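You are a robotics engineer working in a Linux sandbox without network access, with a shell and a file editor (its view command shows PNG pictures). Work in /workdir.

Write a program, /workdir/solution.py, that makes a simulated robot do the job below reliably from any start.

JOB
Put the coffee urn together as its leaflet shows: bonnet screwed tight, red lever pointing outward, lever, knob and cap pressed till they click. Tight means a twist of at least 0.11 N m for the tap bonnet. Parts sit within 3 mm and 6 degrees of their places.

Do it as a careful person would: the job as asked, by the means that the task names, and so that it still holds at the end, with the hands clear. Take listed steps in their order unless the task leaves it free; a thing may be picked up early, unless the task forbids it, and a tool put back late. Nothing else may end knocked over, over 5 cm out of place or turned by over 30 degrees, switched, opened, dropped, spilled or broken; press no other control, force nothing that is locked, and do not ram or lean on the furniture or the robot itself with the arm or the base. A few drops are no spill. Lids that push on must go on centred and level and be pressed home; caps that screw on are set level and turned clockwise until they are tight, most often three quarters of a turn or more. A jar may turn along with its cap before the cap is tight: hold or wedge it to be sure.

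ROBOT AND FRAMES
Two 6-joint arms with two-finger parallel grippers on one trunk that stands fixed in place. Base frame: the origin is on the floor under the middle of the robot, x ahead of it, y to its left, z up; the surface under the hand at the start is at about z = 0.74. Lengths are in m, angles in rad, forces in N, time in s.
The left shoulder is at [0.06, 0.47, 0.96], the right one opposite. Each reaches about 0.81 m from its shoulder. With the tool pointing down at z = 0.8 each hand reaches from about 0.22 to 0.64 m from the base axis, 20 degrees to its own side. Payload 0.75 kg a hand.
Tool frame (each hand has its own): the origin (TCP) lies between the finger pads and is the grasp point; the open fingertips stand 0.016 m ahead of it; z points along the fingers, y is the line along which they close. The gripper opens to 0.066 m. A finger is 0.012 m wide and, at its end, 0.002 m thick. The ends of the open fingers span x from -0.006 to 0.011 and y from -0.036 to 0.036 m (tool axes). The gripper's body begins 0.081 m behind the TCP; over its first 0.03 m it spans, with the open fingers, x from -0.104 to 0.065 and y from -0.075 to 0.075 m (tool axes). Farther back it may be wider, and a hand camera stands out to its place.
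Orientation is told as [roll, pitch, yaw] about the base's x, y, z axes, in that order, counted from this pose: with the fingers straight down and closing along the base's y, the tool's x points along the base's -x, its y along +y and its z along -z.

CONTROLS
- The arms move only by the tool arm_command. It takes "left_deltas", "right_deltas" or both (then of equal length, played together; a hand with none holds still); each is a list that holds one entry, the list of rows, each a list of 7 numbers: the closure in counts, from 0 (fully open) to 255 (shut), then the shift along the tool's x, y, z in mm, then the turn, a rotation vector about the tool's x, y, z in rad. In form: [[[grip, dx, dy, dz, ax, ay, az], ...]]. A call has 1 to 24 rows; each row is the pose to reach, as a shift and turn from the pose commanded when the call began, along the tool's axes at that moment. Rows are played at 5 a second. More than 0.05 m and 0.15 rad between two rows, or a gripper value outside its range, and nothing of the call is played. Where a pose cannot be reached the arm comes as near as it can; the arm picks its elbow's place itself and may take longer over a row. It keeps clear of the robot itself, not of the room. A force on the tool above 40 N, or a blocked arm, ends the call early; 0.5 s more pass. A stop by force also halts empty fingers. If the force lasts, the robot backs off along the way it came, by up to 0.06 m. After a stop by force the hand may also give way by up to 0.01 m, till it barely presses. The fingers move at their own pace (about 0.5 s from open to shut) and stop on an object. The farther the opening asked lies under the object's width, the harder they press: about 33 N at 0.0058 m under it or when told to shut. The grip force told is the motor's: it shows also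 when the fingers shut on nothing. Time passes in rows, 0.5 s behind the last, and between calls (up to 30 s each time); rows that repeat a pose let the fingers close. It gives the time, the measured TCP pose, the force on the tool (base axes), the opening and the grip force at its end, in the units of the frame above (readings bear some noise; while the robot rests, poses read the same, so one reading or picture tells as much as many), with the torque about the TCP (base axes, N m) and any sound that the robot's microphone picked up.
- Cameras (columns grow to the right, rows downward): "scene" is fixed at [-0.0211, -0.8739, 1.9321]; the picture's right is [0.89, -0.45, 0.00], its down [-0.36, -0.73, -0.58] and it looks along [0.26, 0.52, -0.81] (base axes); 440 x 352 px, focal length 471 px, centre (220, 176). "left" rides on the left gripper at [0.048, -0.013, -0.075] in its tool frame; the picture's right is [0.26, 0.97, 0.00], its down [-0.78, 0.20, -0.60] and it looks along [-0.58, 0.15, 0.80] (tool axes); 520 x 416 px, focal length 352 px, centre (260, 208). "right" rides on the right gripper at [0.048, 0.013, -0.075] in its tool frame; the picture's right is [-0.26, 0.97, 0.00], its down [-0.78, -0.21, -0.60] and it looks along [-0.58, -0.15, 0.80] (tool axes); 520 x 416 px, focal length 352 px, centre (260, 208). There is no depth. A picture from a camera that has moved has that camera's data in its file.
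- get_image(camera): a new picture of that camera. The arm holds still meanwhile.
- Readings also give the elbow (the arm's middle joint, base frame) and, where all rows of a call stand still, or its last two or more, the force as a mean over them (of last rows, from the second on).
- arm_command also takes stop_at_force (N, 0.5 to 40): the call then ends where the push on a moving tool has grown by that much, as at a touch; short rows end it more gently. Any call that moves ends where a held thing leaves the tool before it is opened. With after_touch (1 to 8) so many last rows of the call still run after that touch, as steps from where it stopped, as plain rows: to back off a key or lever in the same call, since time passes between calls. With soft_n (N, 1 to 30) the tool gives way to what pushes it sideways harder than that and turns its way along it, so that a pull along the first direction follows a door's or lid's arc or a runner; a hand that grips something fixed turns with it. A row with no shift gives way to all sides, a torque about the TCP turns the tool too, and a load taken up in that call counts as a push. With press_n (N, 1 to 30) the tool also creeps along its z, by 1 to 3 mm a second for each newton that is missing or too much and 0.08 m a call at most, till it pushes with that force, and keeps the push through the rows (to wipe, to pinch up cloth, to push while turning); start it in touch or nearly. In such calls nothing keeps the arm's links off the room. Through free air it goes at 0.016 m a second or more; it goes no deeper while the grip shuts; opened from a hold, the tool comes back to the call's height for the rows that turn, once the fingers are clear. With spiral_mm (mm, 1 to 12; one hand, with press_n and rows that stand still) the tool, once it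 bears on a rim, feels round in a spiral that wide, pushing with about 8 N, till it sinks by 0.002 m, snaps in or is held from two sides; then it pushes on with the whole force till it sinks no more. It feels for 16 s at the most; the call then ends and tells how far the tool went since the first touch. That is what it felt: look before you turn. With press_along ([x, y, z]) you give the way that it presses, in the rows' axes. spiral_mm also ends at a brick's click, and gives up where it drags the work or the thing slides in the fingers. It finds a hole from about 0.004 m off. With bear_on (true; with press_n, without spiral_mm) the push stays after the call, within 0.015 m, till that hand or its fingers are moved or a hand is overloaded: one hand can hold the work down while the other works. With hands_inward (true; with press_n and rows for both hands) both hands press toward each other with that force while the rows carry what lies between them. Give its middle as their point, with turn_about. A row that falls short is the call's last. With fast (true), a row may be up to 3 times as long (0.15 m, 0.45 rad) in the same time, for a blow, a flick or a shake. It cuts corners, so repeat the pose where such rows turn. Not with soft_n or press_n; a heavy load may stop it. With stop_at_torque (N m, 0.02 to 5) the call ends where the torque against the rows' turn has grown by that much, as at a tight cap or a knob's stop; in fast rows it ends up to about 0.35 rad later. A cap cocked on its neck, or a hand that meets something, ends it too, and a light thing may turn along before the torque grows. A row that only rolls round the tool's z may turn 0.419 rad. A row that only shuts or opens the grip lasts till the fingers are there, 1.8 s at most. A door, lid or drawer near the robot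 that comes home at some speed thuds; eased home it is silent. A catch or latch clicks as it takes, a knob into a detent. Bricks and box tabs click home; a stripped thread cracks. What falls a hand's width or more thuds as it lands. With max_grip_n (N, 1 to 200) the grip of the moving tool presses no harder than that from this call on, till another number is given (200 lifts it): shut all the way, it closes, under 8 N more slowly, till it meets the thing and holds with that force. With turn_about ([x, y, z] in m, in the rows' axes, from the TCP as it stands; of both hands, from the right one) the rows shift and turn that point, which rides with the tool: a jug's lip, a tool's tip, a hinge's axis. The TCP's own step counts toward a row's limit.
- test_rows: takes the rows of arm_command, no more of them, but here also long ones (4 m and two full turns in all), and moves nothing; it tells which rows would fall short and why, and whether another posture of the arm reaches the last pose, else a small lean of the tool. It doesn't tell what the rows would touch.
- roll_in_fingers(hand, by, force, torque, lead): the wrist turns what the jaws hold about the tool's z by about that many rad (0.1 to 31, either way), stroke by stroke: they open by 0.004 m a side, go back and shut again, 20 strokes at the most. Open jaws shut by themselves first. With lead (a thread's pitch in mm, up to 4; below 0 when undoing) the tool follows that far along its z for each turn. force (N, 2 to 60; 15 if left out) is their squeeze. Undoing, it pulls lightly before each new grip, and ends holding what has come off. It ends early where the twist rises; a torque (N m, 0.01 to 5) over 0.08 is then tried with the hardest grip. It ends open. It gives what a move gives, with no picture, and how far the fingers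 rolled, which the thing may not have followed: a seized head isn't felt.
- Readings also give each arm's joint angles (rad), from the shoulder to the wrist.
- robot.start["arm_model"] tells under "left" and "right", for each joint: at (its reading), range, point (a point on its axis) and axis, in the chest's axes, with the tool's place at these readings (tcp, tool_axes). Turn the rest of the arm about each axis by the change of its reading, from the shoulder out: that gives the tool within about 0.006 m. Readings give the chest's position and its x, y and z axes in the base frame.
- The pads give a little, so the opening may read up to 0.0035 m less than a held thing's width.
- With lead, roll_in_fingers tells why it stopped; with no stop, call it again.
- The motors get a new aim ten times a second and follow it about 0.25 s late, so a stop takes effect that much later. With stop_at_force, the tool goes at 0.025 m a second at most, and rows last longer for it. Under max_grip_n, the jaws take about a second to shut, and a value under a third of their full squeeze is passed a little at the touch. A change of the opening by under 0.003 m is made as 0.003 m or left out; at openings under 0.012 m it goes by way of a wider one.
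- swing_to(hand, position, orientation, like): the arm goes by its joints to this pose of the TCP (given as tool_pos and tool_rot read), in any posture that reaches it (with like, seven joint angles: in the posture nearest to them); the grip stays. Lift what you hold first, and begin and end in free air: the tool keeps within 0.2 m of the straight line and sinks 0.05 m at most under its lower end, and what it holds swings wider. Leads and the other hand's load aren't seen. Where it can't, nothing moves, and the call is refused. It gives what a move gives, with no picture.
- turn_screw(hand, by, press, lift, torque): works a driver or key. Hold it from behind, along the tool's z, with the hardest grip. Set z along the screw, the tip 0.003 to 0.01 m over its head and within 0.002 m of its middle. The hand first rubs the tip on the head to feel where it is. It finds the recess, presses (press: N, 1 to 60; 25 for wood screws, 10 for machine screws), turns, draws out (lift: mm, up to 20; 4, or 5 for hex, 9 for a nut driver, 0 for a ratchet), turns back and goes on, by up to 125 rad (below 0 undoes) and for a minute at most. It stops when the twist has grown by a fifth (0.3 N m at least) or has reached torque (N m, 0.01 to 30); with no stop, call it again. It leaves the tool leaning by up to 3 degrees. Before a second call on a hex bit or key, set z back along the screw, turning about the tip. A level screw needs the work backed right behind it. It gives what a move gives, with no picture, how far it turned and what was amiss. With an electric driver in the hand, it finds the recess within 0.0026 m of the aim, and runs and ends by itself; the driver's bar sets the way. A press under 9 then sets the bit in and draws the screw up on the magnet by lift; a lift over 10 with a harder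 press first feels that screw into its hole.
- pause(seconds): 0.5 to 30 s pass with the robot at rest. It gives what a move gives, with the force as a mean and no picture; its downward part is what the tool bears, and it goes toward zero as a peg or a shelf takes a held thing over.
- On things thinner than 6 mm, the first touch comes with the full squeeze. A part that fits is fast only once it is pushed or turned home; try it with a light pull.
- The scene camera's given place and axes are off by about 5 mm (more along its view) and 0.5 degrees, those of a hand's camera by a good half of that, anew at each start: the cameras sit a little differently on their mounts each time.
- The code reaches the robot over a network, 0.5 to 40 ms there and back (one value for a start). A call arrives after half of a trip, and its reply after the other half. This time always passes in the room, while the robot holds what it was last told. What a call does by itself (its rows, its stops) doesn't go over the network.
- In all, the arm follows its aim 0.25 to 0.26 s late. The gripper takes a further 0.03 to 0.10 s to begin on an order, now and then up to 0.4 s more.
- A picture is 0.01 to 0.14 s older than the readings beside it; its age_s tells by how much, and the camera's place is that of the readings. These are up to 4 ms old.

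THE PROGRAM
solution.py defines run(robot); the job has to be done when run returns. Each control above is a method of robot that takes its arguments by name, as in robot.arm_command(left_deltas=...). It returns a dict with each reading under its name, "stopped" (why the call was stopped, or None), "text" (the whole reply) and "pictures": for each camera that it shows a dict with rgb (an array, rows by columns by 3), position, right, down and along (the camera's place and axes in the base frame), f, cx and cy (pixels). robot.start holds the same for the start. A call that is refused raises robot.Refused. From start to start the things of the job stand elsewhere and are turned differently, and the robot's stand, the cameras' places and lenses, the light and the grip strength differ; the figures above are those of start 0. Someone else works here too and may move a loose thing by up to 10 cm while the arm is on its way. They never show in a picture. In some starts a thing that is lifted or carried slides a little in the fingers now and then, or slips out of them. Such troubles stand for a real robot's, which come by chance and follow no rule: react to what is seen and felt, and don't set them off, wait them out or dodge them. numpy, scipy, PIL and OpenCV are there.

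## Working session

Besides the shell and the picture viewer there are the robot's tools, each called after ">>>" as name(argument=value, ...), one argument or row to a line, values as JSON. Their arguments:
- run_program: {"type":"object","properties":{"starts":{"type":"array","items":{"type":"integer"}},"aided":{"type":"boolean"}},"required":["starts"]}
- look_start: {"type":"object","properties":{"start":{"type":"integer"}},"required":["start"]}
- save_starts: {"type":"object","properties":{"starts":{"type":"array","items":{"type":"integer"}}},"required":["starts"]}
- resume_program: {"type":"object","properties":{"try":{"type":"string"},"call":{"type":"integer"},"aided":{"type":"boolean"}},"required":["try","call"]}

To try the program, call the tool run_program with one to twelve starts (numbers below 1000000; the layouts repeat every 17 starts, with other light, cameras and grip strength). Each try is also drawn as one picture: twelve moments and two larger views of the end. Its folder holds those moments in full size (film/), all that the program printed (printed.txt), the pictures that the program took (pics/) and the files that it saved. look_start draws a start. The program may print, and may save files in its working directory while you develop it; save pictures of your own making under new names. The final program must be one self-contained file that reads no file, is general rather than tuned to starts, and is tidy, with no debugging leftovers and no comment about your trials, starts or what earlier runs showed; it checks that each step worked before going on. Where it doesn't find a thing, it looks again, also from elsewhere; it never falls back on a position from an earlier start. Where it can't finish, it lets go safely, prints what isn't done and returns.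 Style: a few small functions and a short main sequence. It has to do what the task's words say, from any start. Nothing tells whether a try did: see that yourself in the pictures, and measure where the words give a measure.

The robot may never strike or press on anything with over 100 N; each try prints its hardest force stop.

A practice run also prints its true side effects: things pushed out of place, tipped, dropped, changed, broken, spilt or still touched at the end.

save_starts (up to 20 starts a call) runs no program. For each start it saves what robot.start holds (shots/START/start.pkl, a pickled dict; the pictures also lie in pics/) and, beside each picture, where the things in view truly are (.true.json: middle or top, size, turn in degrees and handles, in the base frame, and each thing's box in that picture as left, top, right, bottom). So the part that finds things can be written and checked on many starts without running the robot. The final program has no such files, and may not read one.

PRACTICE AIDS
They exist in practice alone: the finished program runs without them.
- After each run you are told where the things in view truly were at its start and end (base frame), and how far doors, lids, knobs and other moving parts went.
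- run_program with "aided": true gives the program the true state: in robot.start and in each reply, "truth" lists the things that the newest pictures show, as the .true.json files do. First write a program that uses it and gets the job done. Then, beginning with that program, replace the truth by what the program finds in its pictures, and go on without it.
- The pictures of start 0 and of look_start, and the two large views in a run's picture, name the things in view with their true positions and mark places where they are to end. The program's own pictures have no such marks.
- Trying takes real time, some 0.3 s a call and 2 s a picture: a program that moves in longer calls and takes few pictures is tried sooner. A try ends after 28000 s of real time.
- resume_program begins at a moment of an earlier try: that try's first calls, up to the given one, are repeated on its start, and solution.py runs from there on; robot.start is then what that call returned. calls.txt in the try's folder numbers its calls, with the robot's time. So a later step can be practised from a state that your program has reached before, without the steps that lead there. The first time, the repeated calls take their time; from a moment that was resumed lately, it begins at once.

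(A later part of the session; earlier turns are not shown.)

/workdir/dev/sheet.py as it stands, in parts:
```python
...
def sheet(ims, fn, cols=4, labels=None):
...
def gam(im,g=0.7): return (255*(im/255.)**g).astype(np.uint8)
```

```bash
cd /workdir; cat dev/lst.py dev/sheet.py dev/em.py dev/ba.py dev/ba2.py; python3 dev/lst.py | head -60; python3 -c "
import json;print(json.dumps(json.load(open([__import__('glob').glob('shots/0/pics/*scene*.true.json')][0][0])))[:3000])"
```

```text
import json,glob,collections
T=collections.defaultdict(dict)
for s in range(17):
    for c in ['scene','left','right']:
        for t in json.load(open(f'shots/{s}/pics/000_{c}.true.json'))['things']:
            n=t['name']
            if n=='parts tray': n+=' L' if t['centre'][1]>0 else ' R'
            T[n][s]=t
for n in T:
    print(n)
    for s in sorted(T[n]):
        t=T[n][s]; print('  ',s,t['centre'],t['size'],t['yaw'],t['tilt'],t['foot_top_z'],{k:v for k,v in t.items() if k not in('name','centre','size','yaw','tilt','foot_top_z','box')})
import numpy as np, cv2
from PIL import Image
def sheet(ims, fn, cols=4, labels=None):
    h=max(i.shape[0] for i in ims); w=max(i.shape[1] for i in ims); rows=(len(ims)+cols-1)//cols
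    M=np.zeros((rows*h,cols*w,3),np.uint8)
    for k,i in enumerate(ims):
        i=np.ascontiguousarray(i).copy()
        if i.ndim==2: i=np.dstack([i]*3)
        if labels: cv2.putText(i,str(labels[k]),(3,14),0,0.5,(255,255,0),1,cv2.LINE_AA)
        M[k//cols*h:k//cols*h+i.shape[0],k%cols*w:k%cols*w+i.shape[1]]=i
    Image.fromarray(M).save(fn)
def gam(im,g=0.7): return (255*(im/255.)**g).astype(np.uint8)
import sys; sys.path.insert(0,'dev')
from ba import *
from base import rpy2R
def chain(name,q):
    sg=-1 if name=='left' else 1; s=shoulder(name)
    R1=Rz(sg*q[0]);R2=R1@Ry(q[1]);e=s+R2@[.05955,0,.3];R3=R2@Ry(q[2]);w=e+R3@[0,0,.3];R4=R3@Rz(sg*q[3]);R5=R4@Ry(q[4]);R=R5@Rz(sg*q[5])
    A=np.array([[0,0,1],R1[:,1],R1[:,1],R3[:,2],R4[:,1],R5[:,2]]);P=np.array([s,s,e,w,w,w])
    coms=[(s+e)/2,(e+w)/2,w+R@[-.012,0,.085]];ms=[.8,.9,.9];first=[0,0,1,2,2,2]
    tau=np.array([sum(m*np.cross(c-P[j],[0,0,-9.81])@A[j] for c,m in list(zip(coms,ms))[first[j]:]) for j in range(6)])
    return A,P,tau,R
def design(l):
    a=l['arm'];q=np.delete(l['r'][a+'_joint angles'],2);A,P,tau,R=chain(a,q);c=np.array(l['pic']['position'])
    J=np.r_[np.cross(A,c-P).T,A.T]; M=np.zeros((6,6));M[:3,:3]=R;M[3:,3:]=R
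    return J,M,tau
if __name__=='__main__':
    L=pickle.load(open('runs/006_start0/log.pkl','rb'));O,cams,masks,S,C=pickle.load(open('dev/ba1.pkl','rb'))
    np.set_printoptions(precision=2)
    for arm in('right','left'):
      ids=[i for i,l in enumerate(L) if l['arm']==arm and i not in(0,5,21)]
      for mode in range(3):
        X=[];Y=[];W=[]
        for i in ids:
            l=L[i];c0=Cam(l['pic']);c=cams[i];J,M,tau=design(l)
            X.append(np.c_[J,M,J*tau*(mode>0),J*np.tanh(tau/.03)*(mode>1)]);Y.append(np.r_[c.p-c0.p,Rot.from_matrix(c.R@c0.R.T).as_rotvec()])
            W.append(np.linalg.inv(C[6*i:6*i+6,6*i:6*i+6]+np.diag(np.array([5e-4]*3+[2e-3]*3)**2)))
        pr=np.r_[[.03]*6,[.003]*3,[.006]*3,[.003,.003,.005,.03,.03,.1],[.01]*6]
        x=np.linalg.solve(sum(a.T@w@a for a,w in zip(X,W))+np.diag(1/pr**2),sum(a.T@w@y for a,w,y in zip(X,W,Y)))
        r=np.array([y-a@x for a,y in zip(X,Y)])*([1e3]*3+[57.3]*3)
        print(arm,mode,r.std(0),'\n off',x[:6]*57.3,'cam',x[6:9]*1e3,x[9:12]*57.3,'\n flex',x[12:18]*57.3,'play',x[18:]*57.3)
      for i,a in zip(ids,r): print(i,a,design(L[i])[2])
import sys,pickle; sys.path.insert(0,'dev')
from sheet import *; from geo import *
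from shapes0 import S
np.set_printoptions(precision=1,suppress=True,linewidth=200,floatmode='fixed')
def world(L):
    T={}
    for l in L:
        for t in l['truth']: T[t['name']+('L' if t['name']=='parts tray' and t['centre'][1]>0 else '')]=t
    O={}
    for n,t in T.items():
        if 'leaflet' in n or 'lever' in n: continue
        o=np.array(t['centre']);o[2]=t['foot_top_z'][0];R=Rz(np.radians(t['yaw']))
        if n=='coffee urn':
            o=o+R@[-.025,.032,0]; O['tap']=dict(p=o+R@[0,-.135,0],R=R,s=[3e-3]*2+[1e-5]+[1e-4]*3); O['gauge']=dict(p=o+R@[.123,0,0],R=R,s=[3e-3]*2+[1e-5]+[1e-4]*3)
            O[n]=dict(p=o,R=R,s=[2e-3]*2+[1e-5]+[1e-4]*3); continue
        O[n]=dict(p=o,R=R,s=[3e-4]*2+[1e-5]+[1e-4]*2+[5e-3 if 'tray' in n else 1e-4])
        if t['tilt']: O[n]['s'][2:5]=[1e-3,.02,.02]
    O['holder']=dict(O['gauge tube'])
    for o in O.values(): o['p0'],o['R0']=o['p'].copy(),o['R'].copy()
    return O
def fingers(L,arm):
    g=np.array([l['pic']['rgb'].max(2) for l in L if l['arm']==arm]); m=(np.percentile(g,75,axis=0)<85).astype(np.uint8)
    m=cv2.morphologyEx(cv2.morphologyEx(m,cv2.MORPH_OPEN,np.ones((5,5))),cv2.MORPH_CLOSE,np.ones((41,41)))
    return cv2.dilate(m,np.ones((11,11)))
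def edges(cam,O,mask,px=2.5):
    out={}
    for n,o in O.items():
        eye=(cam.p-o['p'])@o['R']; step=np.linalg.norm(eye)/cam.f*px
        if 'tray' in n:
            P,T=rrect(.1325,.1625,.012,.012,.003); N=np.c_[T[:,1],-T[:,0],0*T[:,0]]; near=((eye-P)*N).sum(1)>0
            P[near,2]=0.001; I=None
        else: P,T,I=outline(S[n],eye,step)
        P=P@o['R'].T+o['p'];T=T@o['R'].T; uv=cam.px(P)
        ok=((P-cam.p)@cam.R[:,2]>0.02)&(uv>4).all(1)&(uv<[515,411]).all(1)
        ok[ok]=mask[uv[ok,1].astype(int),uv[ok,0].astype(int)]==0
        for m,b in O.items():
            if m!=n and m in S and ok.any() and m not in('gauge tube','sight knob'): ok[ok]=~blocked(S[m],(P[ok]-b['p'])@b['R'],(cam.p-b['p'])@b['R'])
        if ok.sum()>5: out[n]=(P[ok],T[ok],None if I is None else I[ok])
    return out
def coarse(cam,G,E):
    P=np.vstack([e[0] for e in E.values()])[::2];T=np.vstack([e[1] for e in E.values()])[::2]; best=(-1,)
    g=np.arange(-28,29,2.);D=np.stack(np.meshgrid(g,g),-1).reshape(-1,2)
    for ro in np.arange(-.045,.046,.015):
      for dz in (-.008,-.004,0,.004,.008):
        c=cam.moved(np.r_[cam.R[:,2]*dz,cam.R[:,2]*ro]);uv,n=normals(c,P,T)
        k=np.random.default_rng(0).permutation(len(uv))[:300]
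        e=strength(G,uv[k,None]+D,n[k,None]);sc=(e/(e+4)).mean(0)
        if sc.max()>best[0]: d=D[sc.argmax()]/cam.f; best=(sc.max(),c.moved(np.r_[0,0,0,cam.R@[d[1],-d[0],0]]))
    return best
def bundle(L,O,cams,Gs,masks,reaches,shape=0.0,S0=None):
    names=list(O); off={};k=6*len(L)+6*len(O)
    for n in S: off[n]=k;k+=S[n].size
    for reach in reaches:
        H=np.zeros((k,k));b=np.zeros(k);rms=[]
        for i,l in enumerate(L):
            cam=cams[i];c0=Cam(l['pic']);e=np.r_[cam.p-c0.p,Rot.from_matrix(cam.R@c0.R.T).as_rotvec()];w=1/np.array([.01]*3+[.05]*3)**2
            H[6*i:6*i+6,6*i:6*i+6]+=np.diag(w);b[6*i:6*i+6]-=w*e;rr=[]
            for n,(P,T,I) in edges(cam,O,masks[l['arm']]).items():
                uv,nr=normals(cam,P,T);d,s=match(Gs[i],uv,nr,reach);g=pull(cam,P,nr);o=O[n];j=6*len(L)+6*names.index(n)
                w=(s/(s+4))**2/(1+(d/(0.3*reach))**2)*0.5;rr.append(np.c_[d,w])
                J=np.c_[-g,-np.cross(P-cam.p,g),g,np.cross(P-o['p'],g)];idx=np.r_[6*i:6*i+6,j:j+6]
                if I is not None:
                    gl=g@o['R'];gr=gl[:,0]*np.cos(I[:,3])+gl[:,1]*np.sin(I[:,3]);K=np.zeros((len(P),S[n].size));a=np.arange(len(P))
                    for col,m in((0,1-I[:,2]),(1,I[:,2])):
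                        K[a,2*I[:,col].astype(int)]+=gr*m;K[a,2*I[:,col].astype(int)+1]+=gl[:,2]*m
                    J=np.c_[J,K];idx=np.r_[idx,off[n]:off[n]+S[n].size]
                H[np.ix_(idx,idx)]+=J.T@(J*w[:,None]);b[idx]+=J.T@(w*d)
            rr=np.vstack(rr);rms.append(np.sqrt((rr[:,0]**2*rr[:,1]).sum()/rr[:,1].sum()))
        for j,o in enumerate(O.values()):
            j=6*len(L)+6*j;w=1/np.array(o['s'])**2;H[j:j+6,j:j+6]+=np.diag(w);b[j:j+6]-=w*np.r_[o['p']-o['p0'],Rot.from_matrix(o['R']@o['R0'].T).as_rotvec()]
        for n in S:
            j=off[n];m=S[n].size;w=np.where((S0[n]==0).ravel(),1e14,1/max(shape,1e-7)**2);H[j:j+m,j:j+m]+=np.diag(w);b[j:j+m]-=w*(S[n]-S0[n]).ravel()
            for v in range(len(S[n])-1):
                for c in (0,1):
                    if S0[n][v,c]==S0[n][v+1,c]:
                        ii=[j+2*v+c,j+2*v+2+c];H[np.ix_(ii,ii)]+=1e13*np.array([[1,-1],[-1,1]])
        x=np.linalg.solve(H,b)
        for i in range(len(L)): cams[i]=cams[i].moved(x[6*i:6*i+6])
        for j,o in enumerate(O.values()):
            j=6*len(L)+6*j;o['p']=o['p']+x[j:j+3];o['R']=rotv(x[j+3:j+6])@o['R']
        for n in S:
            v=S[n]+x[off[n]:off[n]+S[n].size].reshape(-1,2)
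            for a in range(len(v)-1):
                for c in(0,1):
                    if S0[n][a,c]==S0[n][a+1,c]: v[a+1,c]=v[a,c]
            S[n]=np.where(S0[n]==0,0,v)
    return np.array(rms),np.linalg.inv(H)
def show(L,O,cams,masks,ids,fn,cols=3,sc=1):
    ims=[]
    for i in ids:
        im=cv2.resize(gam(L[i]['pic']['rgb']),None,fx=sc,fy=sc,interpolation=cv2.INTER_CUBIC)
        for P,_,_ in edges(cams[i],O,masks[L[i]['arm']],3).values(): draw(im,cams[i].px(P),sc)
        ims.append(im[::-1,::-1])
    sheet(ims,fn,cols,ids)
if __name__=='__main__':
    L=pickle.load(open('runs/006_start0/log.pkl','rb'));O=world(L);masks={a:fingers(L,a) for a in('left','right')}
    Gs=[gradients(l['pic']['rgb']) for l in L];cams=[]
    for l,G in zip(L,Gs):
        c=Cam(l['pic']);cams.append(coarse(c,gradients(l['pic']['rgb'],1.5),edges(c,O,masks[l['arm']]))[1])
    S0={k:v.copy() for k,v in S.items()}
    print(bundle(L,O,cams,Gs,masks,[8,8,6,6,5,5],0,S0)[0])
    rms,C=bundle(L,O,cams,Gs,masks,[6,6,5,5,4,4,3,3],0.002,S0);print(rms)
    for n in S: print(n,(O[n]['p']-O[n]['p0'])*1e3,[tuple(v) for v in (S[n]*1e3).round(1).tolist()])
    pickle.dump((O,cams,masks,S),open('dev/ba0.pkl','wb'))
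    show(L,O,cams,masks,[1,4,7,12,14,15,17,20,22,23,24,25],'view/a.png',4)
import sys; sys.path.insert(0,'dev')
from ba import *
L=pickle.load(open('runs/006_start0/log.pkl','rb'));O,cams,masks,S1=pickle.load(open('dev/ba0.pkl','rb'))
S0={k:v.copy() for k,v in S.items()}
S.update(S1)
Gs=[gradients(l['pic']['rgb']) for l in L]
u=O['coffee urn']
for n in('tap','gauge'): print(n,(O[n]['p']-u['p'])@u['R']*1e3)
for i in (12,13,14,19,20):
    c=Cam(L[i]['pic']);cams[i]=coarse(c,gradients(L[i]['pic']['rgb'],1.5),edges(c,O,masks[L[i]['arm']]))[1]
rms,C=bundle(L,O,cams,Gs,masks,[10,10,8,8,6,6,5,5,4,4,3,3,2,2],0.002,S0);print(rms)
for n in('tap','gauge'): print(n,(O[n]['p']-u['p'])@u['R']*1e3,[tuple(v) for v in (S[n]*1e3).round(1).tolist()])
print(u['p']*1e3)
pickle.dump((O,cams,masks,S,C),open('dev/ba1.pkl','wb'))
from base import rpy2R
for i,l in enumerate(L):
    c0=Cam(l['pic']);c=cams[i];a=l['arm'];p=np.array(l['r'][a+'_tool_pos']);R=rpy2R(l['r'][a+'_tool_rot']);D=c.R@c0.R.T
    print(i,a[0],'tcp',(c.p+D@(p-c0.p)-p)*1e3,'rot',Rot.from_matrix(D).as_rotvec()*57.3,'tool',R.T@Rot.from_matrix(D).as_rotvec()*57.3,'sd',np.sqrt(np.diag(C)[6*i:6*i+3]).max().round(4),np.array(l['r'][a+'_joint angles'])[[0,1,3,4,5,6]])
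show(L,O,cams,masks,[13,14,20],'view/a.png',3)
coffee urn
   0 [0.494, -0.076, 0.827] [0.224, 0.238, 0.175] -97.0 0 [0.74, 0.915] {}
   1 [0.543, -0.079, 0.827] [0.224, 0.238, 0.175] -94.0 0 [0.74, 0.915] {}
   2 [0.417, -0.031, 0.827] [0.224, 0.238, 0.175] -98.0 0 [0.74, 0.915] {}
   3 [0.518, -0.118, 0.827] [0.224, 0.238, 0.175] -72.0 0 [0.74, 0.915] {}
   4 [0.509, 0.016, 0.827] [0.224, 0.238, 0.175] -93.0 0 [0.74, 0.915] {}
   5 [0.536, -0.001, 0.827] [0.224, 0.238, 0.175] -94.0 0 [0.74, 0.915] {}
   6 [0.5, -0.106, 0.827] [0.224, 0.238, 0.175] -98.0 0 [0.74, 0.915] {}
   7 [0.531, -0.044, 0.827] [0.224, 0.238, 0.175] -92.0 0 [0.74, 0.915] {}
   8 [0.502, 0.02, 0.827] [0.224, 0.238, 0.175] -108.0 0 [0.74, 0.915] {}
   9 [0.508, -0.015, 0.827] [0.224, 0.238, 0.175] -109.0 0 [0.74, 0.915] {}
   10 [0.486, -0.009, 0.827] [0.224, 0.238, 0.175] -92.0 0 [0.74, 0.915] {}
   11 [0.496, 0.014, 0.827] [0.224, 0.238, 0.175] -107.0 0 [0.74, 0.915] {}
   12 [0.547, 0.093, 0.827] [0.224, 0.238, 0.175] -89.0 0 [0.74, 0.915] {}
   13 [0.556, 0.036, 0.827] [0.224, 0.238, 0.175] -89.0 0 [0.74, 0.915] {}
   14 [0.511, -0.061, 0.827] [0.224, 0.238, 0.175] -107.0 0 [0.74, 0.915] {}
   15 [0.55, -0.011, 0.827] [0.224, 0.238, 0.175] -104.0 0 [0.74, 0.915] {}
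   16 [0.53, -0.079, 0.827] [0.224, 0.238, 0.175] -92.0 0 [0.74, 0.915] {}
pump tube
   0 [0.371, -0.421, 0.817] [0.05, 0.05, 0.146] 15.0 0 [0.744, 0.89] {}
   1 [0.47, -0.542, 0.813] [0.05, 0.05, 0.146] 136.0 0 [0.74, 0.886] {}
   2 [0.266, -0.442, 0.817] [0.05, 0.05, 0.146] 39.0 0 [0.744, 0.89] {}
   3 [0.551, -0.486, 0.817] [0.05, 0.05, 0.146] 40.0 0 [0.744, 0.89] {}
   4 [0.39, -0.432, 0.813] [0.05, 0.05, 0.146] -167.0 0 [0.74, 0.886] {}
   5 [0.323, -0.41, 0.817] [0.05, 0.05, 0.146] 133.0 0 [0.744, 0.89] {}
   6 [0.482, -0.494, 0.817] [0.05, 0.05, 0.146] 108.0 0 [0.744, 0.89] {}
   7 [0.349, -0.468, 0.817] [0.05, 0.05, 0.146] -1.0 0 [0.744, 0.89] {}
   9 [0.587, -0.388, 0.817] [0.05, 0.05, 0.146] -175.0 0 [0.744, 0.89] {}
   10 [0.293, -0.365, 0.817] [0.05, 0.05, 0.146] 151.0 0 [0.744, 0.89] {}
   11 [0.57, -0.385, 0.817] [0.05, 0.05, 0.146] -90.0 0 [0.744, 0.89] {}
   12 [0.554, -0.34, 0.817] [0.05, 0.05, 0.146] -73.0 0 [0.744, 0.89] {}
   13 [0.648, -0.453, 0.813] [0.05, 0.05, 0.146] -124.0 0 [0.74, 0.886] {}
   14 [0.494, -0.544, 0.813] [0.05, 0.05, 0.146] 103.0 0 [0.74, 0.886] {}
   15 [0.376, -0.341, 0.817] [0.05, 0.05, 0.146] 72.0 0 [0.744, 0.89] {}
   16 [0.524, -0.451, 0.817] [0.05, 0.05, 0.146] 129.0 0 [0.744, 0.89] {}
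grounds basket
   0 [0.5, -0.32, 0.768] [0.11, 0.11, 0.048] -90.0 0 [0.744, 0.792] {}
   1 [0.515, -0.353, 0.768] [0.11, 0.11, 0.048] 70.0 0 [0.744, 0.792] {}
   2 [0.45, -0.32, 0.768] [0.11, 0.11, 0.048] -90.0 0 [0.744, 0.792] {}
   3 [0.5, -0.37, 0.768] [0.11, 0.11, 0.048] -90.0 0 [0.744, 0.792] {}
   4 [0.5, -0.22, 0.768] [0.11, 0.11, 0.048] -90.0 0 [0.744, 0.792] {}
   5 [0.5, -0.27, 0.768] [0.11, 0.11, 0.048] -90.0 0 [0.744, 0.792] {}
   6 [0.45, -0.37, 0.768] [0.11, 0.11, 0.048] -90.0 0 [0.744, 0.792] {}
   7 [0.481, -0.314, 0.768] [0.11, 0.11, 0.048] -4.0 0 [0.744, 0.792] {}
   8 [0.5, -0.27, 0.768] [0.11, 0.11, 0.048] -90.0 0 [0.744, 0.792] {}
   9 [0.532, -0.284, 0.768] [0.11, 0.11, 0.048] -176.0 0 [0.744, 0.792] {}
   10 [0.45, -0.32, 0.768] [0.11, 0.11, 0.048] -90.0 0 [0.744, 0.792] {}
   11 [0.55, -0.27, 0.768] [0.11, 0.11, 0.048] -90.0 0 [0.744, 0.792] {}
   12 [0.5, -0.22, 0.768] [0.11, 0.11, 0.048] -90.0 0 [0.744, 0.792] {}
   13 [0.537, -0.251, 0.768] [0.11, 0.11, 0.048] -89.0 0 [0.744, 0.792] {}
   14 [0.5, -0.32, 0.768] [0.11, 0.11, 0.048] -90.0 0 [0.744, 0.792] {}
   15 [0.55, -0.27, 0.768] [0.11, 0.11, 0.048] -90.0 0 [0.744, 0.792] {}
   16 [0.5, -0.32, 0.768] [0.11, 0.11, 0.048] -90.0 0 [0.744, 0.792] {}
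water spreader
   0 [0.286, 0.265, 0.762] [0.114, 0.114, 0.019] 107.0 1 [0.752, 0.773] {}
   1 [0.342, 0.244, 0.761] [0.114, 0.114, 0.019] -86.0 0 [0.752, 0.771] {}
   2 [0.333, 0.241, 0.761] [0.114, 0.114, 0.019] -85.0 0 [0.752, 0.771] {}
   3 [0.36, 0.175, 0.761] [0.114, 0.114, 0.019] -82.0 0 [0.752, 0.771] {}
   4 [0.343, 0.399, 0.759] [0.114, 0.114, 0.019] -162.0 6 [0.743, 0.775] {}
   5 [0.317, 0.294, 0.762] [0.114, 0.114, 0.019] -91.0 1 [0.752, 0.772] {}
{"time_s": 0.0, "things": [{"name": "coffee urn", "centre": [0.494, -0.076, 0.827], "size": [0.224, 0.238, 0.175], "yaw": -97.0, "tilt": 0, "foot_top_z": [0.74, 0.915], "box": [216, 100, 297, 175]}, {"name": "pump tube", "centre": [0.371, -0.421, 0.817], "size": [0.05, 0.05, 0.146], "yaw": 15.0, "tilt": 0, "foot_top_z": [0.744, 0.89], "box": [266, 232, 284, 268]}, {"name": "grounds basket", "centre": [0.5, -0.32, 0.768], "size": [0.11, 0.11, 0.048], "yaw": -90.0, "tilt": 0, "foot_top_z": [0.744, 0.792], "box": [277, 190, 317, 231]}, {"name": "water spreader", "centre": [0.286, 0.265, 0.762], "size": [0.114, 0.114, 0.019], "yaw": 107.0, "tilt": 1, "foot_top_z": [0.752, 0.773], "box": [137, 94, 170, 119]}, {"name": "urn lid", "centre": [0.483, 0.267, 0.763], "size": [0.166, 0.166, 0.039], "yaw": -113.0, "tilt": 0, "foot_top_z": [0.744, 0.783], "box": [181, 72, 222, 105]}, {"name": "tap plunger", "centre": [0.406, -0.269, 0.777], "size": [0.023, 0.023, 0.066], "yaw": -123.0, "tilt": 0, "foot_top_z": [0.744, 0.81], "box": [256, 200, 264, 215]}, {"name": "gauge seal", "centre": [0.27, -0.444, 0.757], "size": [0.02, 0.02, 0.027], "yaw": 33.0, "tilt": 0, "foot_top_z": [0.744, 0.771], "box": [243, 275, 251, 286]}, {"name": "gauge tube", "centre": [0.455, -0.45, 0.805], "size": [0.012, 0.012, 0.122], "yaw": -90.0, "tilt": 0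, "foot_top_z": [0.744, 0.866], "box": [305, 233, 316, 254]}, {"name": "sight knob", "centre": [0.336, 0.423, 0.754], "size": [0.036, 0.036, 0.029], "yaw": -78.0, "tilt": 0, "foot_top_z": [0.74, 0.769], "box": [145, 68, 155, 79]}, {"name": "tap bonnet", "centre": [0.301, -0.55, 0.757], "size": [0.038, 0.038, 0.034], "yaw": -53.0, "tilt": 0, "foot_top_z": [0.74, 0.774], "box": [269, 301, 285, 320]}, {"name": "tap lever", "centre": [0.274, -0.238, 0.754], "size": [0.018, 0.051, 0.02], "yaw": 176.0, "tilt": 0, "foot_top_z": [0.744, 0.764], "box": [209, 211, 219, 229]}, {"name": "gauge cap", "centre": [0.286, -0.401, 0.752], "size": [0.02, 0.02, 0.017], "yaw": 6.0, "tilt": 0, "foot_top_z": [0.744, 0.761], "box": [241, 261, 248, 270]}, {"name": "parts tray", "centre": [0.42, 0.265, 0.746], "size": [0.265, 0.325, 0.013], "yaw": -90.0, "tilt": 0, "foot_top_z": [0.74, 0.753], "box": [134, 60, 227, 136]}, {"name": "parts tray", "centre": [0.42, -0.365, 0.755], "size": [0.265, 0.325, 0.03], "yaw": -90.0, "tilt": 0, "foot_top_z": [0.74, 0.77], "box": [210, 182, 353, 300]}]}Traceback (most recent call last):
  File "/workdir/dev/lst.py", line 12, in <module>
    t=T[n][s]; print('  ',s,t['centre'],t['size'],t['yaw'],t['tilt'],t['foot_top_z'],{k:v for k,v in t.items() if k not in('name','centre','size','yaw','tilt','foot_top_z','box')})
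               ~~~~~^^^^^^^^^^^^^^^^^^^^^^^^^^^^^^^^^^^^^^^^^^^^^^^^^^^^^^^^^^^^^^^^^^^^^^^^^^^^^^^^^^^^^^^^^^^^^^^^^^^^^^^^^^^^^^^^^^^^^^^^^^^^^^^^^^^^^^^^^^^^^^^^^^^^^^^^^^^^^^^^
BrokenPipeError: [Errno 32] Broken pipe
```

View /workdir/start0/pics/000_scene.png

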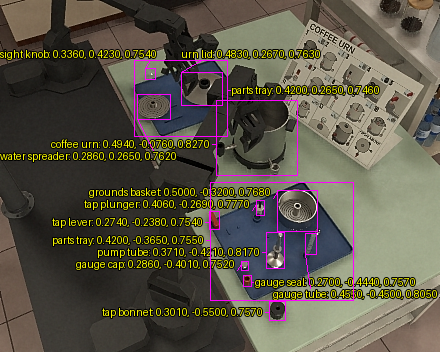

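```bash
cd /workdir; cat > dev/lay.py <<'E'
import json,collections,numpy as np
T=collections.defaultdict(dict)
for s in range(17):
    for c in ['scene','left','right']:
        for t in json.load(open(f'/workdir/shots/{s}/pics/000_{c}.true.json'))['things']:
            n=t['name']
            if n=='parts tray': n+=' L' if t['centre'][1]>0 else ' R'
            T[s][n]=t
if __name__=='__main__':
    N=['coffee urn','tap plunger','tap spring','tap bonnet','tap lever','gauge seal','gauge tube','gauge cap','pump tube','grounds basket','water spreader','urn lid','sight knob']
    print(N)
    for s in range(17):
        print('%2d'%s,' '.join(('%3d,%4d'%(T[s][n]['centre'][0]*1000,T[s][n]['centre'][1]*1000)+('t%d'%T[s][n]['tilt'] if T[s][n]['tilt'] else '')).ljust(11) if n in T[s] else '-'.ljust(11) for n in N))
E
python3 dev/lay.py; python3 - <<'E'
import pickle,numpy as np,sys
sys.path.insert(0,'dev')
O,cams,masks,S,C=pickle.load(open('dev/ba1.pkl','rb'))
for n in S: print(n,[tuple(v) for v in (S[n]*1e3).round(1).tolist()])
E
ls runs/009_start2; cat runs/009_start2/printed.txt | tail -20; head -c 1500 runs/009_start2/calls.txt
```

```text
['coffee urn', 'tap plunger', 'tap spring', 'tap bonnet', 'tap lever', 'gauge seal', 'gauge tube', 'gauge cap', 'pump tube', 'grounds basket', 'water spreader', 'urn lid', 'sight knob']
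 0 494, -76    406,-269    -           301,-550    274,-238    270,-444    455,-450    286,-401    371,-421    500,-320    286, 265t1  483, 267    336, 423   
 1 543, -79    248,-323    323,-480    350,-403    284,-243    292,-335    455,-450    349,-314    470,-542    515,-353    342, 244    491, 321    331, 404   
 2 417, -31    196,-442    -           452,-536    261,-287    303,-324    405,-450    367,-306    266,-442    450,-320    333, 241    480, 323    343, 400   
 3 518,-118    390,-335    290,-446    308,-587    254,-320t26 367,-392    455,-500    389,-521    551,-486    500,-370    360, 175    503, 263    345, 280   
 4 509,  16    368,-176    319,-286    295,-434    263,-156    288,-345    455,-350    451,-459    390,-432    500,-220    343, 399t6  501, 441    294, 507   
 5 536,  -1    408,-209    -           403,-355    311,-237    460,-510    455,-400    402,-256    323,-410    500,-270    317, 294t1  515, 353    270, 461   
 6 500,-106    289,-320    330,-490    260,-524    238,-286    505,-580    405,-500    543,-524    482,-494    450,-370    279, 201    436, 260    247, 351   
 7 531, -44    246,-483    428,-531    561,-543    251,-249t9  411,-455    455,-450    286,-442    349,-468    481,-314    342, 245    503, 294    328, 383   
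 8 502,  20    312,-197    451,-438    304,-354    311,-237    -           455,-400    383,-285    -           500,-270    390, 286    515, 397    360, 389   
 9 508, -15    440,-235    356,-246    434,-502    294,-402t15 650,-327    -           439,-358    587,-388    532,-284    378, 263    532, 330    -          
10 486,  -9    318,-276    318,-432    251,-526    257,-264t15 344,-541    405,-450    480,-528    293,-365    450,-320    307, 261t1  480, 342    338, 372   
11 496,  14    645,-229    397,-364    528,-486    351,-221t15 444,-419    505,-400    422,-281    570,-385    550,-270    365, 327t1  566, 377    424, 459   
12 547,  93    390,-185    303,-308    294,-374    311,-187    596,-277    455,-350    475,-385    554,-340    500,-220    295, 350t1  494, 423    269, 517t7 
13 556,  36    298,-222    621,-369    433,-281    330,-154    465,-372    505,-350    405,-451    648,-453    537,-251    362, 357t1  589, 384    371, 476   
14 511, -61    360,-263    572,-403    324,-467    291,-239    381,-481    455,-450    271,-455    494,-544    500,-320    288, 275t1  482, 280    340, 413t6 
15 550, -11    353,-214    458,-427    341,-415    314,-181t9  425,-479t90 505,-400    492,-357    376,-341    550,-270    394, 332t1  576, 348    422, 453   
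16 530, -79    248,-351    386,-434    391,-531    311,-287    404,-394    455,-450    335,-354    524,-451    500,-320    305, 262t1  482, 280    371, 425   
tap plunger [(0.0, 0.0), (6.5, 0.0), (8.5, 1.1), (8.5, 28.5), (11.7, 28.5), (11.7, 28.8), (3.4, 28.8), (3.4, 64.3), (3.6, 64.4), (0.0, 64.4)]
gauge seal [(6.5, 0.0), (8.5, 0.0), (10.0, 1.1), (10.0, 26.2), (10.0, 26.1), (6.3, 26.1), (6.5, 25.6), (6.5, 0.0)]
gauge cap [(0.0, 0.0), (8.6, 0.0), (8.6, 16.4), (8.6, 16.7), (0.0, 16.7)]
tap bonnet [(0.0, 0.0), (17.7, 0.0), (18.1, 33.2), (18.1, 33.4), (5.9, 33.4), (4.0, 31.5), (4.0, 20.1), (0.0, 20.1)]
pump tube [(0.0, 0.0), (21.9, 0.0), (24.8, 3.6), (24.8, 3.7), (5.9, 16.7), (5.9, 66.8), (10.9, 66.8), (10.9, 68.4), (6.0, 68.4), (6.0, 143.5), (4.5, 145.5), (0.0, 145.5)]
grounds basket [(0.0, 0.0), (52.1, 0.0), (55.0, 2.0), (55.0, 47.2), (52.3, 47.2), (52.3, 3.6), (9.8, 3.6), (9.8, 45.4), (6.5, 45.4), (6.5, 1.1), (0.0, 1.1)]
water spreader [(0.0, 0.0), (56.9, 0.0), (56.9, 3.1), (11.8, 3.1), (11.8, 18.9), (6.6, 18.9), (6.6, 1.0), (0.0, 1.0)]
urn lid [(0.0, 0.0), (70.5, 0.0), (70.5, 10.0), (83.7, 10.0), (83.7, 10.0), (20.1, 23.4), (20.1, 38.2), (14.0, 38.2), (14.1, 37.4), (14.1, 20.5), (0.0, 20.5)]
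sight knob [(0.0, 0.0), (13.0, 0.0), (13.0, 10.0), (18.0, 12.6), (18.0, 25.0), (13.0, 29.8), (0.0, 29.8)]
tap spring [(5.7, 0.0), (5.7, 0.0), (5.7, 16.7), (5.3, 16.7), (5.3, 0.0)]
gauge tube [(0.0, 0.0), (6.1, 0.0), (6.1, 121.3), (0.0, 121.3)]
holder [(0.0, 0.0), (9.4, 0.0), (9.4, 24.6), (9.0, 24.6), (9.0, 0.8), (0.0, 0.8)]
coffee urn [(0.0, 4.0), (85.9, 4.0), (85.9, 25.9), (79.8, 29.3), (79.8, 173.4), (77.1, 173.4), (77.1, 37.1), (0.0, 37.1)]
tap [(0.0, 19.3), (5.0, 19.3), (5.0, 32.8), (12.0, 32.8), (12.0, 40.0), (13.8, 35.7), (13.8, 70.6), (8.7, 70.6), (8.8, 69.9), (8.8, 45.0), (0.0, 45.0)]
gauge [(0.0, 34.4), (13.5, 34.4), (13.5, 34.6), (13.8, 42.6), (13.8, 58.2), (10.4, 58.2), (10.9, 57.3), (10.9, 38.2), (0.0, 38.2)]
calls.txt
film
film.png
log.pkl
pics
printed.txt
solution.py
255 0.0
0 0.0659
60 0.05
120 0.0352
180 0.0189
220 0.01
255 0.0
no ik [0.42, 0.04, 0.96]
0 [0.3174 0.0078 0.8387] [0.7 0.6 2.4] None None
1 [0.3175 0.0078 0.8341] [0.9 1.4 1.8] None None
2 [0.3172 0.0074 0.8293] [0.5 1.  2.2] None None
3 [0.3173 0.0082 0.8271] [ 0.3 -0.2  4.1] None None
4 [0.3174 0.0088 0.8264] [-1.8 -1.5  9.2] None None
5 [0.3159 0.0105 0.825 ] [-3.6 -5.  13.8] None [([0.417, -0.031, 0.827], 0)]
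6 [0.316  0.0106 0.8249] [ -7.2 -12.8  20.5] None None
7 [0.3158 0.0117 0.8248] [ -9.8 -14.6  23.9] None [([0.416, -0.03, 0.828], 0)]
8 [0.3159 0.0133 0.8246] [-10.5 -15.5  27. ] None None
9 [0.3154 0.0153 0.8238] [-11.2 -16.9  28.2] None [([0.415, -0.03, 0.828], 1)]
10 [0.311  0.0175 0.8199] [-11.6 -15.7  27.1] None None
11 [0.3096 0.0193 0.8178] [-11.8 -15.1  29.2] None [([0.406, -0.028, 0.831], 6)]
1 1.6 s swing_to
2 2.9 s swing_to
3 4.5 s swing_to
4 6.0 s swing_to
5 7.1 s arm_command
6 7.1 s get_image
7 8.5 s arm_command
8 8.5 s get_image
9 9.8 s arm_command
10 9.8 s get_image
11 11.2 s arm_command
12 11.2 s get_image
13 12.6 s arm_command
14 12.6 s get_image
15 13.9 s arm_command
16 13.9 s get_image
17 15.5 s arm_command
18 16.6 s arm_command
19 16.6 s get_image
20 18.0 s arm_command
21 18.0 s get_image
22 19.3 s arm_command
23 19.4 s get_image
24 20.7 s arm_command
25 20.7 s get_image
26 22.1 s arm_command
27 22.1 s get_image
28 23.4 s arm_command
29 23.4 s get_image
30 25.0 s arm_command
31 26.2 s swing_to
32 27.4 s swing_to
33 29.5 s swing_to
34 31.4 s swing_to
35 31.4 s get_image
36 32.8 s swing_to
37 32.8 s get_image
38 34.1 s swing_to
39 34.1 s get_image
40 37.2 s swing_to
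41 37.2 s get_image
42 39.6 s swing_to
43 41.3 s swing_to
44 41.3 s get_image
45 43.4 s swing_to
46 45.7 s swing_to
47 45.8 s get_image
48 49.9 s swing_to
49 49.9 s get_image
50 52.0 s swing_to
51 54.5 s swing_to
52 54.5 s get_image
53 55.4 s swing_to
54 55.5 s get_image
55 57.8 s swing_to
56 57.8 s get_image
57 59.1 s swing_to
58 61.1 s swing_to
59 61.1 s get_image
60 62.5 s swing_to
61 64.0 s arm_command
62 64.8 s arm_command
63 64.8 s get_image
64 65.9 s arm_command
65 67.1 s arm_command
66 68.2 s arm_command
67 69.3 s arm_command
68 70.5 s arm_command
69 71.6 s arm_command
70 71.6 s get_image
71 72.8 s arm_command
72 73.9 s arm_command
73 73.9 s get_image
74 75.1 s arm_command
75 76.2 s ar
```

```bash
cd /workdir; cat dev/e3.py; head -c 7000 runs/008_start0/printed.txt; python3 - <<'E'
import pickle
L=pickle.load(open('runs/009_start2/log.pkl','rb'))
print(L[-2]['r']['text']); print(L[-2]['r'].keys())
E
```

```text
LOG = []
def run(robot):
    A = Arm(robot, 'right'); L = Arm(robot, 'left')
    L.take(robot.swing_to(hand='left', position=[0.3, 0.4, 1.05], orientation=[0, 0, 0]))
    for pos, tilt, az in (([0.33, -0.12, 0.87], 0.6, 0.7), ([0.55, -0.05, 0.99], 0.9, 0.7), ([0.3, -0.5, 0.92], 0.1, 0)):
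        R = Rz(az) @ Ry(-tilt) @ R0; p = np.array(pos); q0 = ik('right', p, R)
        A.take(robot.swing_to(hand='right', position=list(A.p[:2]) + [1.05], orientation=list(R2rpy(A.R))))
        A.take(robot.swing_to(hand='right', position=pos[:2] + [1.02], orientation=list(R2rpy(R)), like=list(np.insert(q0, 2, 0))))
        A.take(robot.swing_to(hand='right', position=pos, orientation=list(R2rpy(R)), like=list(np.insert(q0, 2, 0))))
        C = [p, R]
        def cmd(qs, tag):
            rows = []
            for q in qs:
                p1, R1 = fk('right', q)[:2]
                rows.append([0, *(C[1].T @ (p1 - C[0]) * 1000), *Rot.from_matrix(C[1].T @ R1).as_rotvec()])
            A.rows(rows, fast=tag.startswith("dither")); C[:] = [p1, R1]
            LOG.append(dict(tag=tag, qc=qs[-1], q=A.q, p=A.p, R=A.R, f=A.f, tq=A.tq, t=A.r['t'], q0=q0))
        cmd([q0], 'start')
        for j in range(6):
            for d in [2, 4, 6, 8, 12, 16, 24, 22, 20, 18, 16, 12, 8, 4, 0, -8, -16, 0]:
                q = q0.copy(); q[j] += d * 0.001 * (1.5 if j else 1); cmd([q], f'j{j}')
        pickle.dump(LOG, open("log.pkl", "wb"))
        for k in range(3): cmd([q0] * 5, 'hold')
        for amp in (0.02, -0.02, 0.03):
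            cmd([q0 + amp * (-1) ** k * (1 - k / 10) for k in range(11)], 'dither')
            cmd([q0 + amp * (-1) ** (k // 2) * (1 - (k // 2) / 10) for k in range(21)], 'dither2')
    pickle.dump(LOG, open('log.pkl', 'wb'))
t: 61.1
left_tool_pos: [0.297, 0.148, 0.8504]
left_tool_rot: [-0.007, -0.597, -1.203]
left_contact_force: [-0.3, -1.1, 1.9]
left_wrist_torque: [-0.03, 0.08, -0.08]
left_gripper_width: 0.0659
left_grasp_force: 0.0
left_joint angles: [0.831, 0.15, 0.0, 2.306, 1.052, 0.246, -1.354]
left_elbow: [0.13, 0.393, 1.248]
right_tool_pos: [0.2998, -0.2991, 1.0441]
right_tool_rot: [0.005, 0.026, 0.803]
right_contact_force: [2.8, 2.1, 1.8]
right_wrist_torque: [-0.09, 0.08, -0.01]
right_gripper_width: 0.0659
right_grasp_force: 0.1
right_joint angles: [0.618, -0.194, 0.0, 1.838, 0.0, 1.525, -0.185]
right_elbow: [0.061, -0.4702, 1.2658]
chest position: [-0.0002, -0.0001, 0.9599]
chest axes: [[1.0, 0.0, 0.0], [0.0, 1.0, 0.0], [0.0, 0.0, 1.0]]
dict_keys(['stopped', 'text', 't', 'left_tool_pos', 'left_tool_rot', 'left_contact_force', 'left_wrist_torque', 'left_gripper_width', 'left_grasp_force', 'left_joint angles', 'left_elbow', 'right_tool_pos', 'right_tool_rot', 'right_contact_force', 'right_wrist_torque', 'right_gripper_width', 'right_grasp_force', 'right_joint angles', 'right_elbow', 'chest position', 'chest axes', 'truth'])
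```

```bash
cd /workdir; python3 - <<'E'
import pickle,numpy as np
np.set_printoptions(precision=1,suppress=True,linewidth=200)
L=pickle.load(open('runs/008_start0/log.pkl','rb'))
n=len(L)//3
for l in L[:n]:
    if l['tag'] in('j0','j1','j2','j4','hold','start') or 'dither' in l['tag']:
        print(l['tag'],(l['qc']-l['q0'])*1e3,(np.delete(l['q'],2)-l['qc'])*1e3,l['f'])
E
```

```text
start [0. 0. 0. 0. 0. 0.] [-1.7  4.2 -2.   0.8  6.7 -4.6] [0.5 0.2 2.8]
j0 [2. 0. 0. 0. 0. 0.] [-1.7  4.2  0.  -7.2  6.7  7.4] [-0.3  0.9  3.4]
j0 [4. 0. 0. 0. 0. 0.] [  0.3   4.2   0.  -11.2   6.7  12.4] [1.3 0.5 2.7]
j0 [6. 0. 0. 0. 0. 0.] [ -1.7   6.2   3.  -11.2   1.7  12.4] [1.6 1.7 1. ]
j0 [8. 0. 0. 0. 0. 0.] [ -3.7   6.2   3.  -11.2   1.7  12.4] [ 0.6 -0.6  1.1]
j0 [12.  0.  0.  0.  0.  0.] [ -0.7   6.2   3.  -13.2   1.7  14.4] [0.3 0.6 1. ]
j0 [16.  0.  0.  0.  0.  0.] [ -3.7   6.2   3.  -13.2   1.7  14.4] [-0.4  1.1  1.1]
j0 [24.  0.  0.  0.  0.  0.] [-5.7  6.2  5.  -7.2 -0.3  5.4] [0.1 1.9 0.9]
j0 [22.  0.  0.  0.  0.  0.] [-3.7  6.2  5.   4.8 -0.3 -7.6] [-0.4  0.3  0.4]
j0 [20.  0.  0.  0.  0.  0.] [ -1.7   6.2   5.    7.8  -0.3 -11.6] [-0.7 -0.9 -0.3]
j0 [18.  0.  0.  0.  0.  0.] [  0.3   6.2   5.    9.8  -0.3 -14.6] [-1.  -0.3  0.5]
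j0 [16.  0.  0.  0.  0.  0.] [ 2.3  6.2  5.   7.8  1.7 -9.6] [-1.   0.4  1.2]
j0 [12.  0.  0.  0.  0.  0.] [ 2.3  6.2  5.   6.8  3.7 -6.6] [ 0.  -1.5  1.2]
j0 [8. 0. 0. 0. 0. 0.] [  4.3   6.2   5.   16.8   3.7 -16.6] [-2.  -1.5  1. ]
j0 [4. 0. 0. 0. 0. 0.] [  1.3   6.2   5.   14.8   3.7 -14.6] [-1.4 -1.3  2.7]
j0 [0. 0. 0. 0. 0. 0.] [ -2.7   6.2   5.   21.8  -0.3 -25.6] [-1.  -0.3  1.6]
j0 [-8.  0.  0.  0.  0.  0.] [ 1.3  6.2  5.   2.8 -2.3 -9.6] [-0.9 -0.1  1.1]
j0 [-16.   0.   0.   0.   0.   0.] [  0.3   6.2   5.   21.8   1.7 -21.6] [-0.1 -1.2  1.3]
j0 [0. 0. 0. 0. 0. 0.] [-1.7  7.2  5.  -6.2  1.7  9.4] [ 0.5 -0.8  0.4]
j1 [0. 3. 0. 0. 0. 0.] [ -1.7   4.2   5.  -16.2   3.7  14.4] [-0.6 -1.3  1.3]
j1 [0. 6. 0. 0. 0. 0.] [ -1.7   3.2   5.  -20.2   3.7  19.4] [-0.8 -0.4  2.2]
j1 [0. 9. 0. 0. 0. 0.] [  0.3   4.2   5.  -23.2  -0.3  23.4] [-0.9 -1.2  0.9]
j1 [ 0. 12.  0.  0.  0.  0.] [ 0.3  4.2  5.  -6.2  1.7  5.4] [-1.2 -2.   1.5]
j1 [ 0. 18.  0.  0.  0.  0.] [ 0.3  3.2  5.   0.8  4.7 -1.6] [-1.7 -2.2  0.6]
j1 [ 0. 24.  0.  0.  0.  0.] [ 0.3  3.2  5.  -7.2  4.7  9.4] [-0.4 -1.5  2.6]
j1 [ 0. 36.  0.  0.  0.  0.] [  0.3   1.2   5.  -14.2   3.7  14.4] [-1.5 -0.8  1.9]
j1 [ 0. 33.  0.  0.  0.  0.] [  0.3   6.2   5.  -14.2   3.7  14.4] [-0.6 -1.6  1.2]
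j1 [ 0. 30.  0.  0.  0.  0.] [ 0.3  9.2  5.   0.8  6.7 -1.6] [-0.4 -1.3  0.2]
j1 [ 0. 27.  0.  0.  0.  0.] [  0.3  12.2   5.   11.8   1.7 -16.6] [-0.6  0.1 -0.4]
j1 [ 0. 24.  0.  0.  0.  0.] [  0.3  15.2   5.   25.8   4.7 -27.6] [ 0.2 -2.1 -0.8]
j1 [ 0. 18.  0.  0.  0.  0.] [ 0.3 21.2  5.   4.8  3.7 -7.6] [ 0.1  0.5 -1.8]
j1 [ 0. 12.  0.  0.  0.  0.] [ 0.3 25.2  5.  -4.2  4.7  4.4] [ 2.3  3.5 -2.1]
j1 [0. 6. 0. 0. 0. 0.] [  0.3  26.2   5.   13.8   4.7 -11.6] [ 1.1  1.7 -3.9]
j1 [0. 0. 0. 0. 0. 0.] [ 0.3 27.2  5.  -7.2  4.7  9.4] [ 2.5  2.8 -1.8]
j1 [  0. -12.   0.   0.   0.   0.] [  0.3  25.2   5.   20.8   4.7 -21.6] [ 2.5  3.9 -3. ]
j1 [  0. -24.   0.   0.   0.   0.] [ 0.3 24.2  5.   7.8  4.7 -7.6] [ 1.5  4.1 -3.6]
j1 [0. 0. 0. 0. 0. 0.] [ 0.3  0.2  5.   9.8  4.7 -9.6] [-0.6 -0.4  1.3]
j2 [0. 0. 3. 0. 0. 0.] [ 0.3  2.2  2.  -0.2  3.7  0.4] [0.9 1.8 1.7]
j2 [0. 0. 6. 0. 0. 0.] [  0.3   2.2   4.  -14.2  -0.3  14.4] [1.2 1.6 2.2]
j2 [0. 0. 9. 0. 0. 0.] [  0.3   2.2   1.  -13.2   3.7  14.4] [ 0.1 -0.9  1.2]
j2 [ 0.  0. 12.  0.  0.  0.] [  0.3   2.2   0.  -13.2   3.7  14.4] [1.1 0.6 2.7]
j2 [ 0.  0. 18.  0.  0.  0.] [  0.3   4.2   4.  -14.2   1.7  14.4] [-1.5 -0.3  0.3]
j2 [ 0.  0. 24.  0.  0.  0.] [  0.3   4.2   0.  -25.2   3.7  25.4] [1.5 1.2 0.9]
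j2 [ 0.  0. 36.  0.  0.  0.] [  2.3   4.2  -2.   18.8   1.7 -20.6] [0.6 0.9 1.3]
j2 [ 0.  0. 33.  0.  0.  0.] [  0.3   6.2   1.   34.8   3.7 -37.6] [-1.3 -1.6  0.5]
j2 [ 0.  0. 30.  0.  0.  0.] [  0.3   6.2   4.  -18.2   3.7  25.4] [-0.4 -0.1  2. ]
j2 [ 0.  0. 27.  0.  0.  0.] [0.3 6.2 7.  0.8 3.7 2.4] [-2.1 -2.   1.7]
j2 [ 0.  0. 24.  0.  0.  0.] [  0.3   6.2   9.   11.8   6.7 -11.6] [-2.4 -3.9  0. ]
j2 [ 0.  0. 18.  0.  0.  0.] [  0.3   6.2  11.   14.8   4.7 -11.6] [-3.  -3.1  1.3]
j2 [ 0.  0. 12.  0.  0.  0.] [ 0.3  6.2 14.  -4.2  6.7  5.4] [-1.2 -4.1  0.6]
j2 [0. 0. 6. 0. 0. 0.] [  0.3   6.2  13.   13.8   4.7 -14.6] [-2.8 -3.5  1.2]
j2 [0. 0. 0. 0. 0. 0.] [  0.3   6.2   8.   21.8   6.7 -21.6] [-2.2 -4.   0.7]
j2 [  0.   0. -12.   0.   0.   0.] [ 0.3  6.2  8.   9.8  8.7 -7.6] [-2.5 -2.   1.7]
j2 [  0.   0. -24.   0.   0.   0.] [  0.3   7.2  10.   13.8   4.7 -11.6] [-1.8 -3.2  1. ]
j2 [0. 0. 0. 0. 0. 0.] [  0.3   7.2   0.  -14.2   1.7  12.4] [-0.5  0.8  1.5]
j4 [0. 0. 0. 0. 3. 0.] [  0.3   9.2   5.   14.8  -5.3 -16.6] [-0.6  0.3 -0.2]
j4 [0. 0. 0. 0. 6. 0.] [ 0.3  9.2  5.  -2.2  2.7  4.4] [ 0.8 -0.7  0.7]
j4 [0. 0. 0. 0. 9. 0.] [ 0.3  9.2  5.  -6.2  0.7  7.4] [1.5 0.1 0.5]
j4 [ 0.  0.  0.  0. 12.  0.] [  0.3   9.2   5.  -13.2  -2.3  12.4] [-0.2  0.1  0.5]
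j4 [ 0.  0.  0.  0. 18.  0.] [ 0.3  9.2  7.  -6.2 -6.3  9.4] [-0.7 -0.3  0.8]
j4 [ 0.  0.  0.  0. 24.  0.] [ 0.3  9.2  7.  -6.2  1.7  9.4] [-1.  -1.   0.9]
j4 [ 0.  0.  0.  0. 36.  0.] [ 0.3  9.2  7.  -9.2 -3.3  7.4] [ 0.  -0.1  0.3]
j4 [ 0.  0.  0.  0. 33.  0.] [ 0.3  9.2  7.  -2.2 -0.3  5.4] [-0.9 -0.2 -0.6]
j4 [ 0.  0.  0.  0. 30.  0.] [0.3 9.2 7.  0.8 4.7 0.4] [-2.  -1.7  0.4]
j4 [ 0.  0.  0.  0. 27.  0.] [0.3 9.2 5.  0.8 7.7 0.4] [-1.3 -1.7  0.3]
j4 [ 0.  0.  0.  0. 24.  0.] [ 0.3  9.2  5.  -2.2 -3.3  0.4] [0.3 1.2 1.1]
j4 [ 0.  0.  0.  0. 18.  0.] [ 0.3  9.2  5.   0.8  2.7 -1.6] [-0.2 -0.8  0.7]
j4 [ 0.  0.  0.  0. 12.  0.] [ 0.3  9.2  5.   2.8  8.7 -2.6] [-0.7 -0.5 -0.3]
j4 [0. 0. 0. 0. 6. 0.] [ 0.3  9.2  5.   2.8  3.7 -6.6] [-0.5 -0.2  0.7]
j4 [0. 0. 0. 0. 0. 0.] [ 0.3  9.2  5.  -7.2  3.7  9.4] [-0.1  0.1  0.3]
j4 [  0.   0.   0.   0. -12.   0.] [  0.3   9.2   5.  -11.2   4.7  11.4] [-0.6 -1.1  1.3]
j4 [  0.   0.   0.   0. -24.   0.] [  0.3   9.2   5.   20.8   4.7 -20.6] [-0.4 -0.6  0.4]
j4 [0. 0. 0. 0. 0. 0.] [ -1.7  11.2   5.   20.8  -3.3 -21.6] [-1.5 -0.6 -0.4]
hold [0. 0. 0. 0. 0. 0.] [-1.7 11.2  5.   7.8  1.7 -7.6] [0.  1.3 1. ]
hold [0. 0. 0. 0. 0. 0.] [-1.7 11.2  7.   7.8  1.7 -7.6] [0.  0.9 1. ]
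hold [0. 0. 0. 0. 0. 0.] [-1.7 11.2  7.   7.8 -0.3 -7.6] [-0.5  0.6  0.3]
dither [0. 0. 0. 0. 0. 0.] [ 0.3 14.2  7.   2.8 -2.3 -4.6] [ 1.   0.9 -0.2]
dither2 [0. 0. 0. 0. 0. 0.] [  2.3  14.2   3.  -14.2   3.7  14.4] [0.6 2.2 0.2]
dither [0. 0. 0. 0. 0. 0.] [  0.3  14.2   8.   27.8   1.7 -28.6] [-0.5 -0.6 -0.8]
dither2 [0. 0. 0. 0. 0. 0.] [-1.7 16.2  5.   2.8  1.7 -1.6] [ 0.2  0.4 -1.9]
dither [0. 0. 0. 0. 0. 0.] [ 4.3 14.2 10.  -4.2 -0.3  2.4] [ 0.3  1.6 -0.9]
dither2 [0. 0. 0. 0. 0. 0.] [-4.7 18.2  8.  -0.2 -2.3 -2.6] [ 1.1  0.8 -1.7]
```

```bash
cd /workdir; python3 - <<'E'
import sys,pickle; sys.path.insert(0,'dev')
from sheet import *
L=pickle.load(open('runs/009_start2/log.pkl','rb'));M=pickle.load(open('runs/006_start0/log.pkl','rb'))
sheet([gam(x['pic']['rgb']) for x in (L[0],L[3],L[6],M[1],M[14],M[20])],'view/a.png',3)
E
```

```text
(no output)
```

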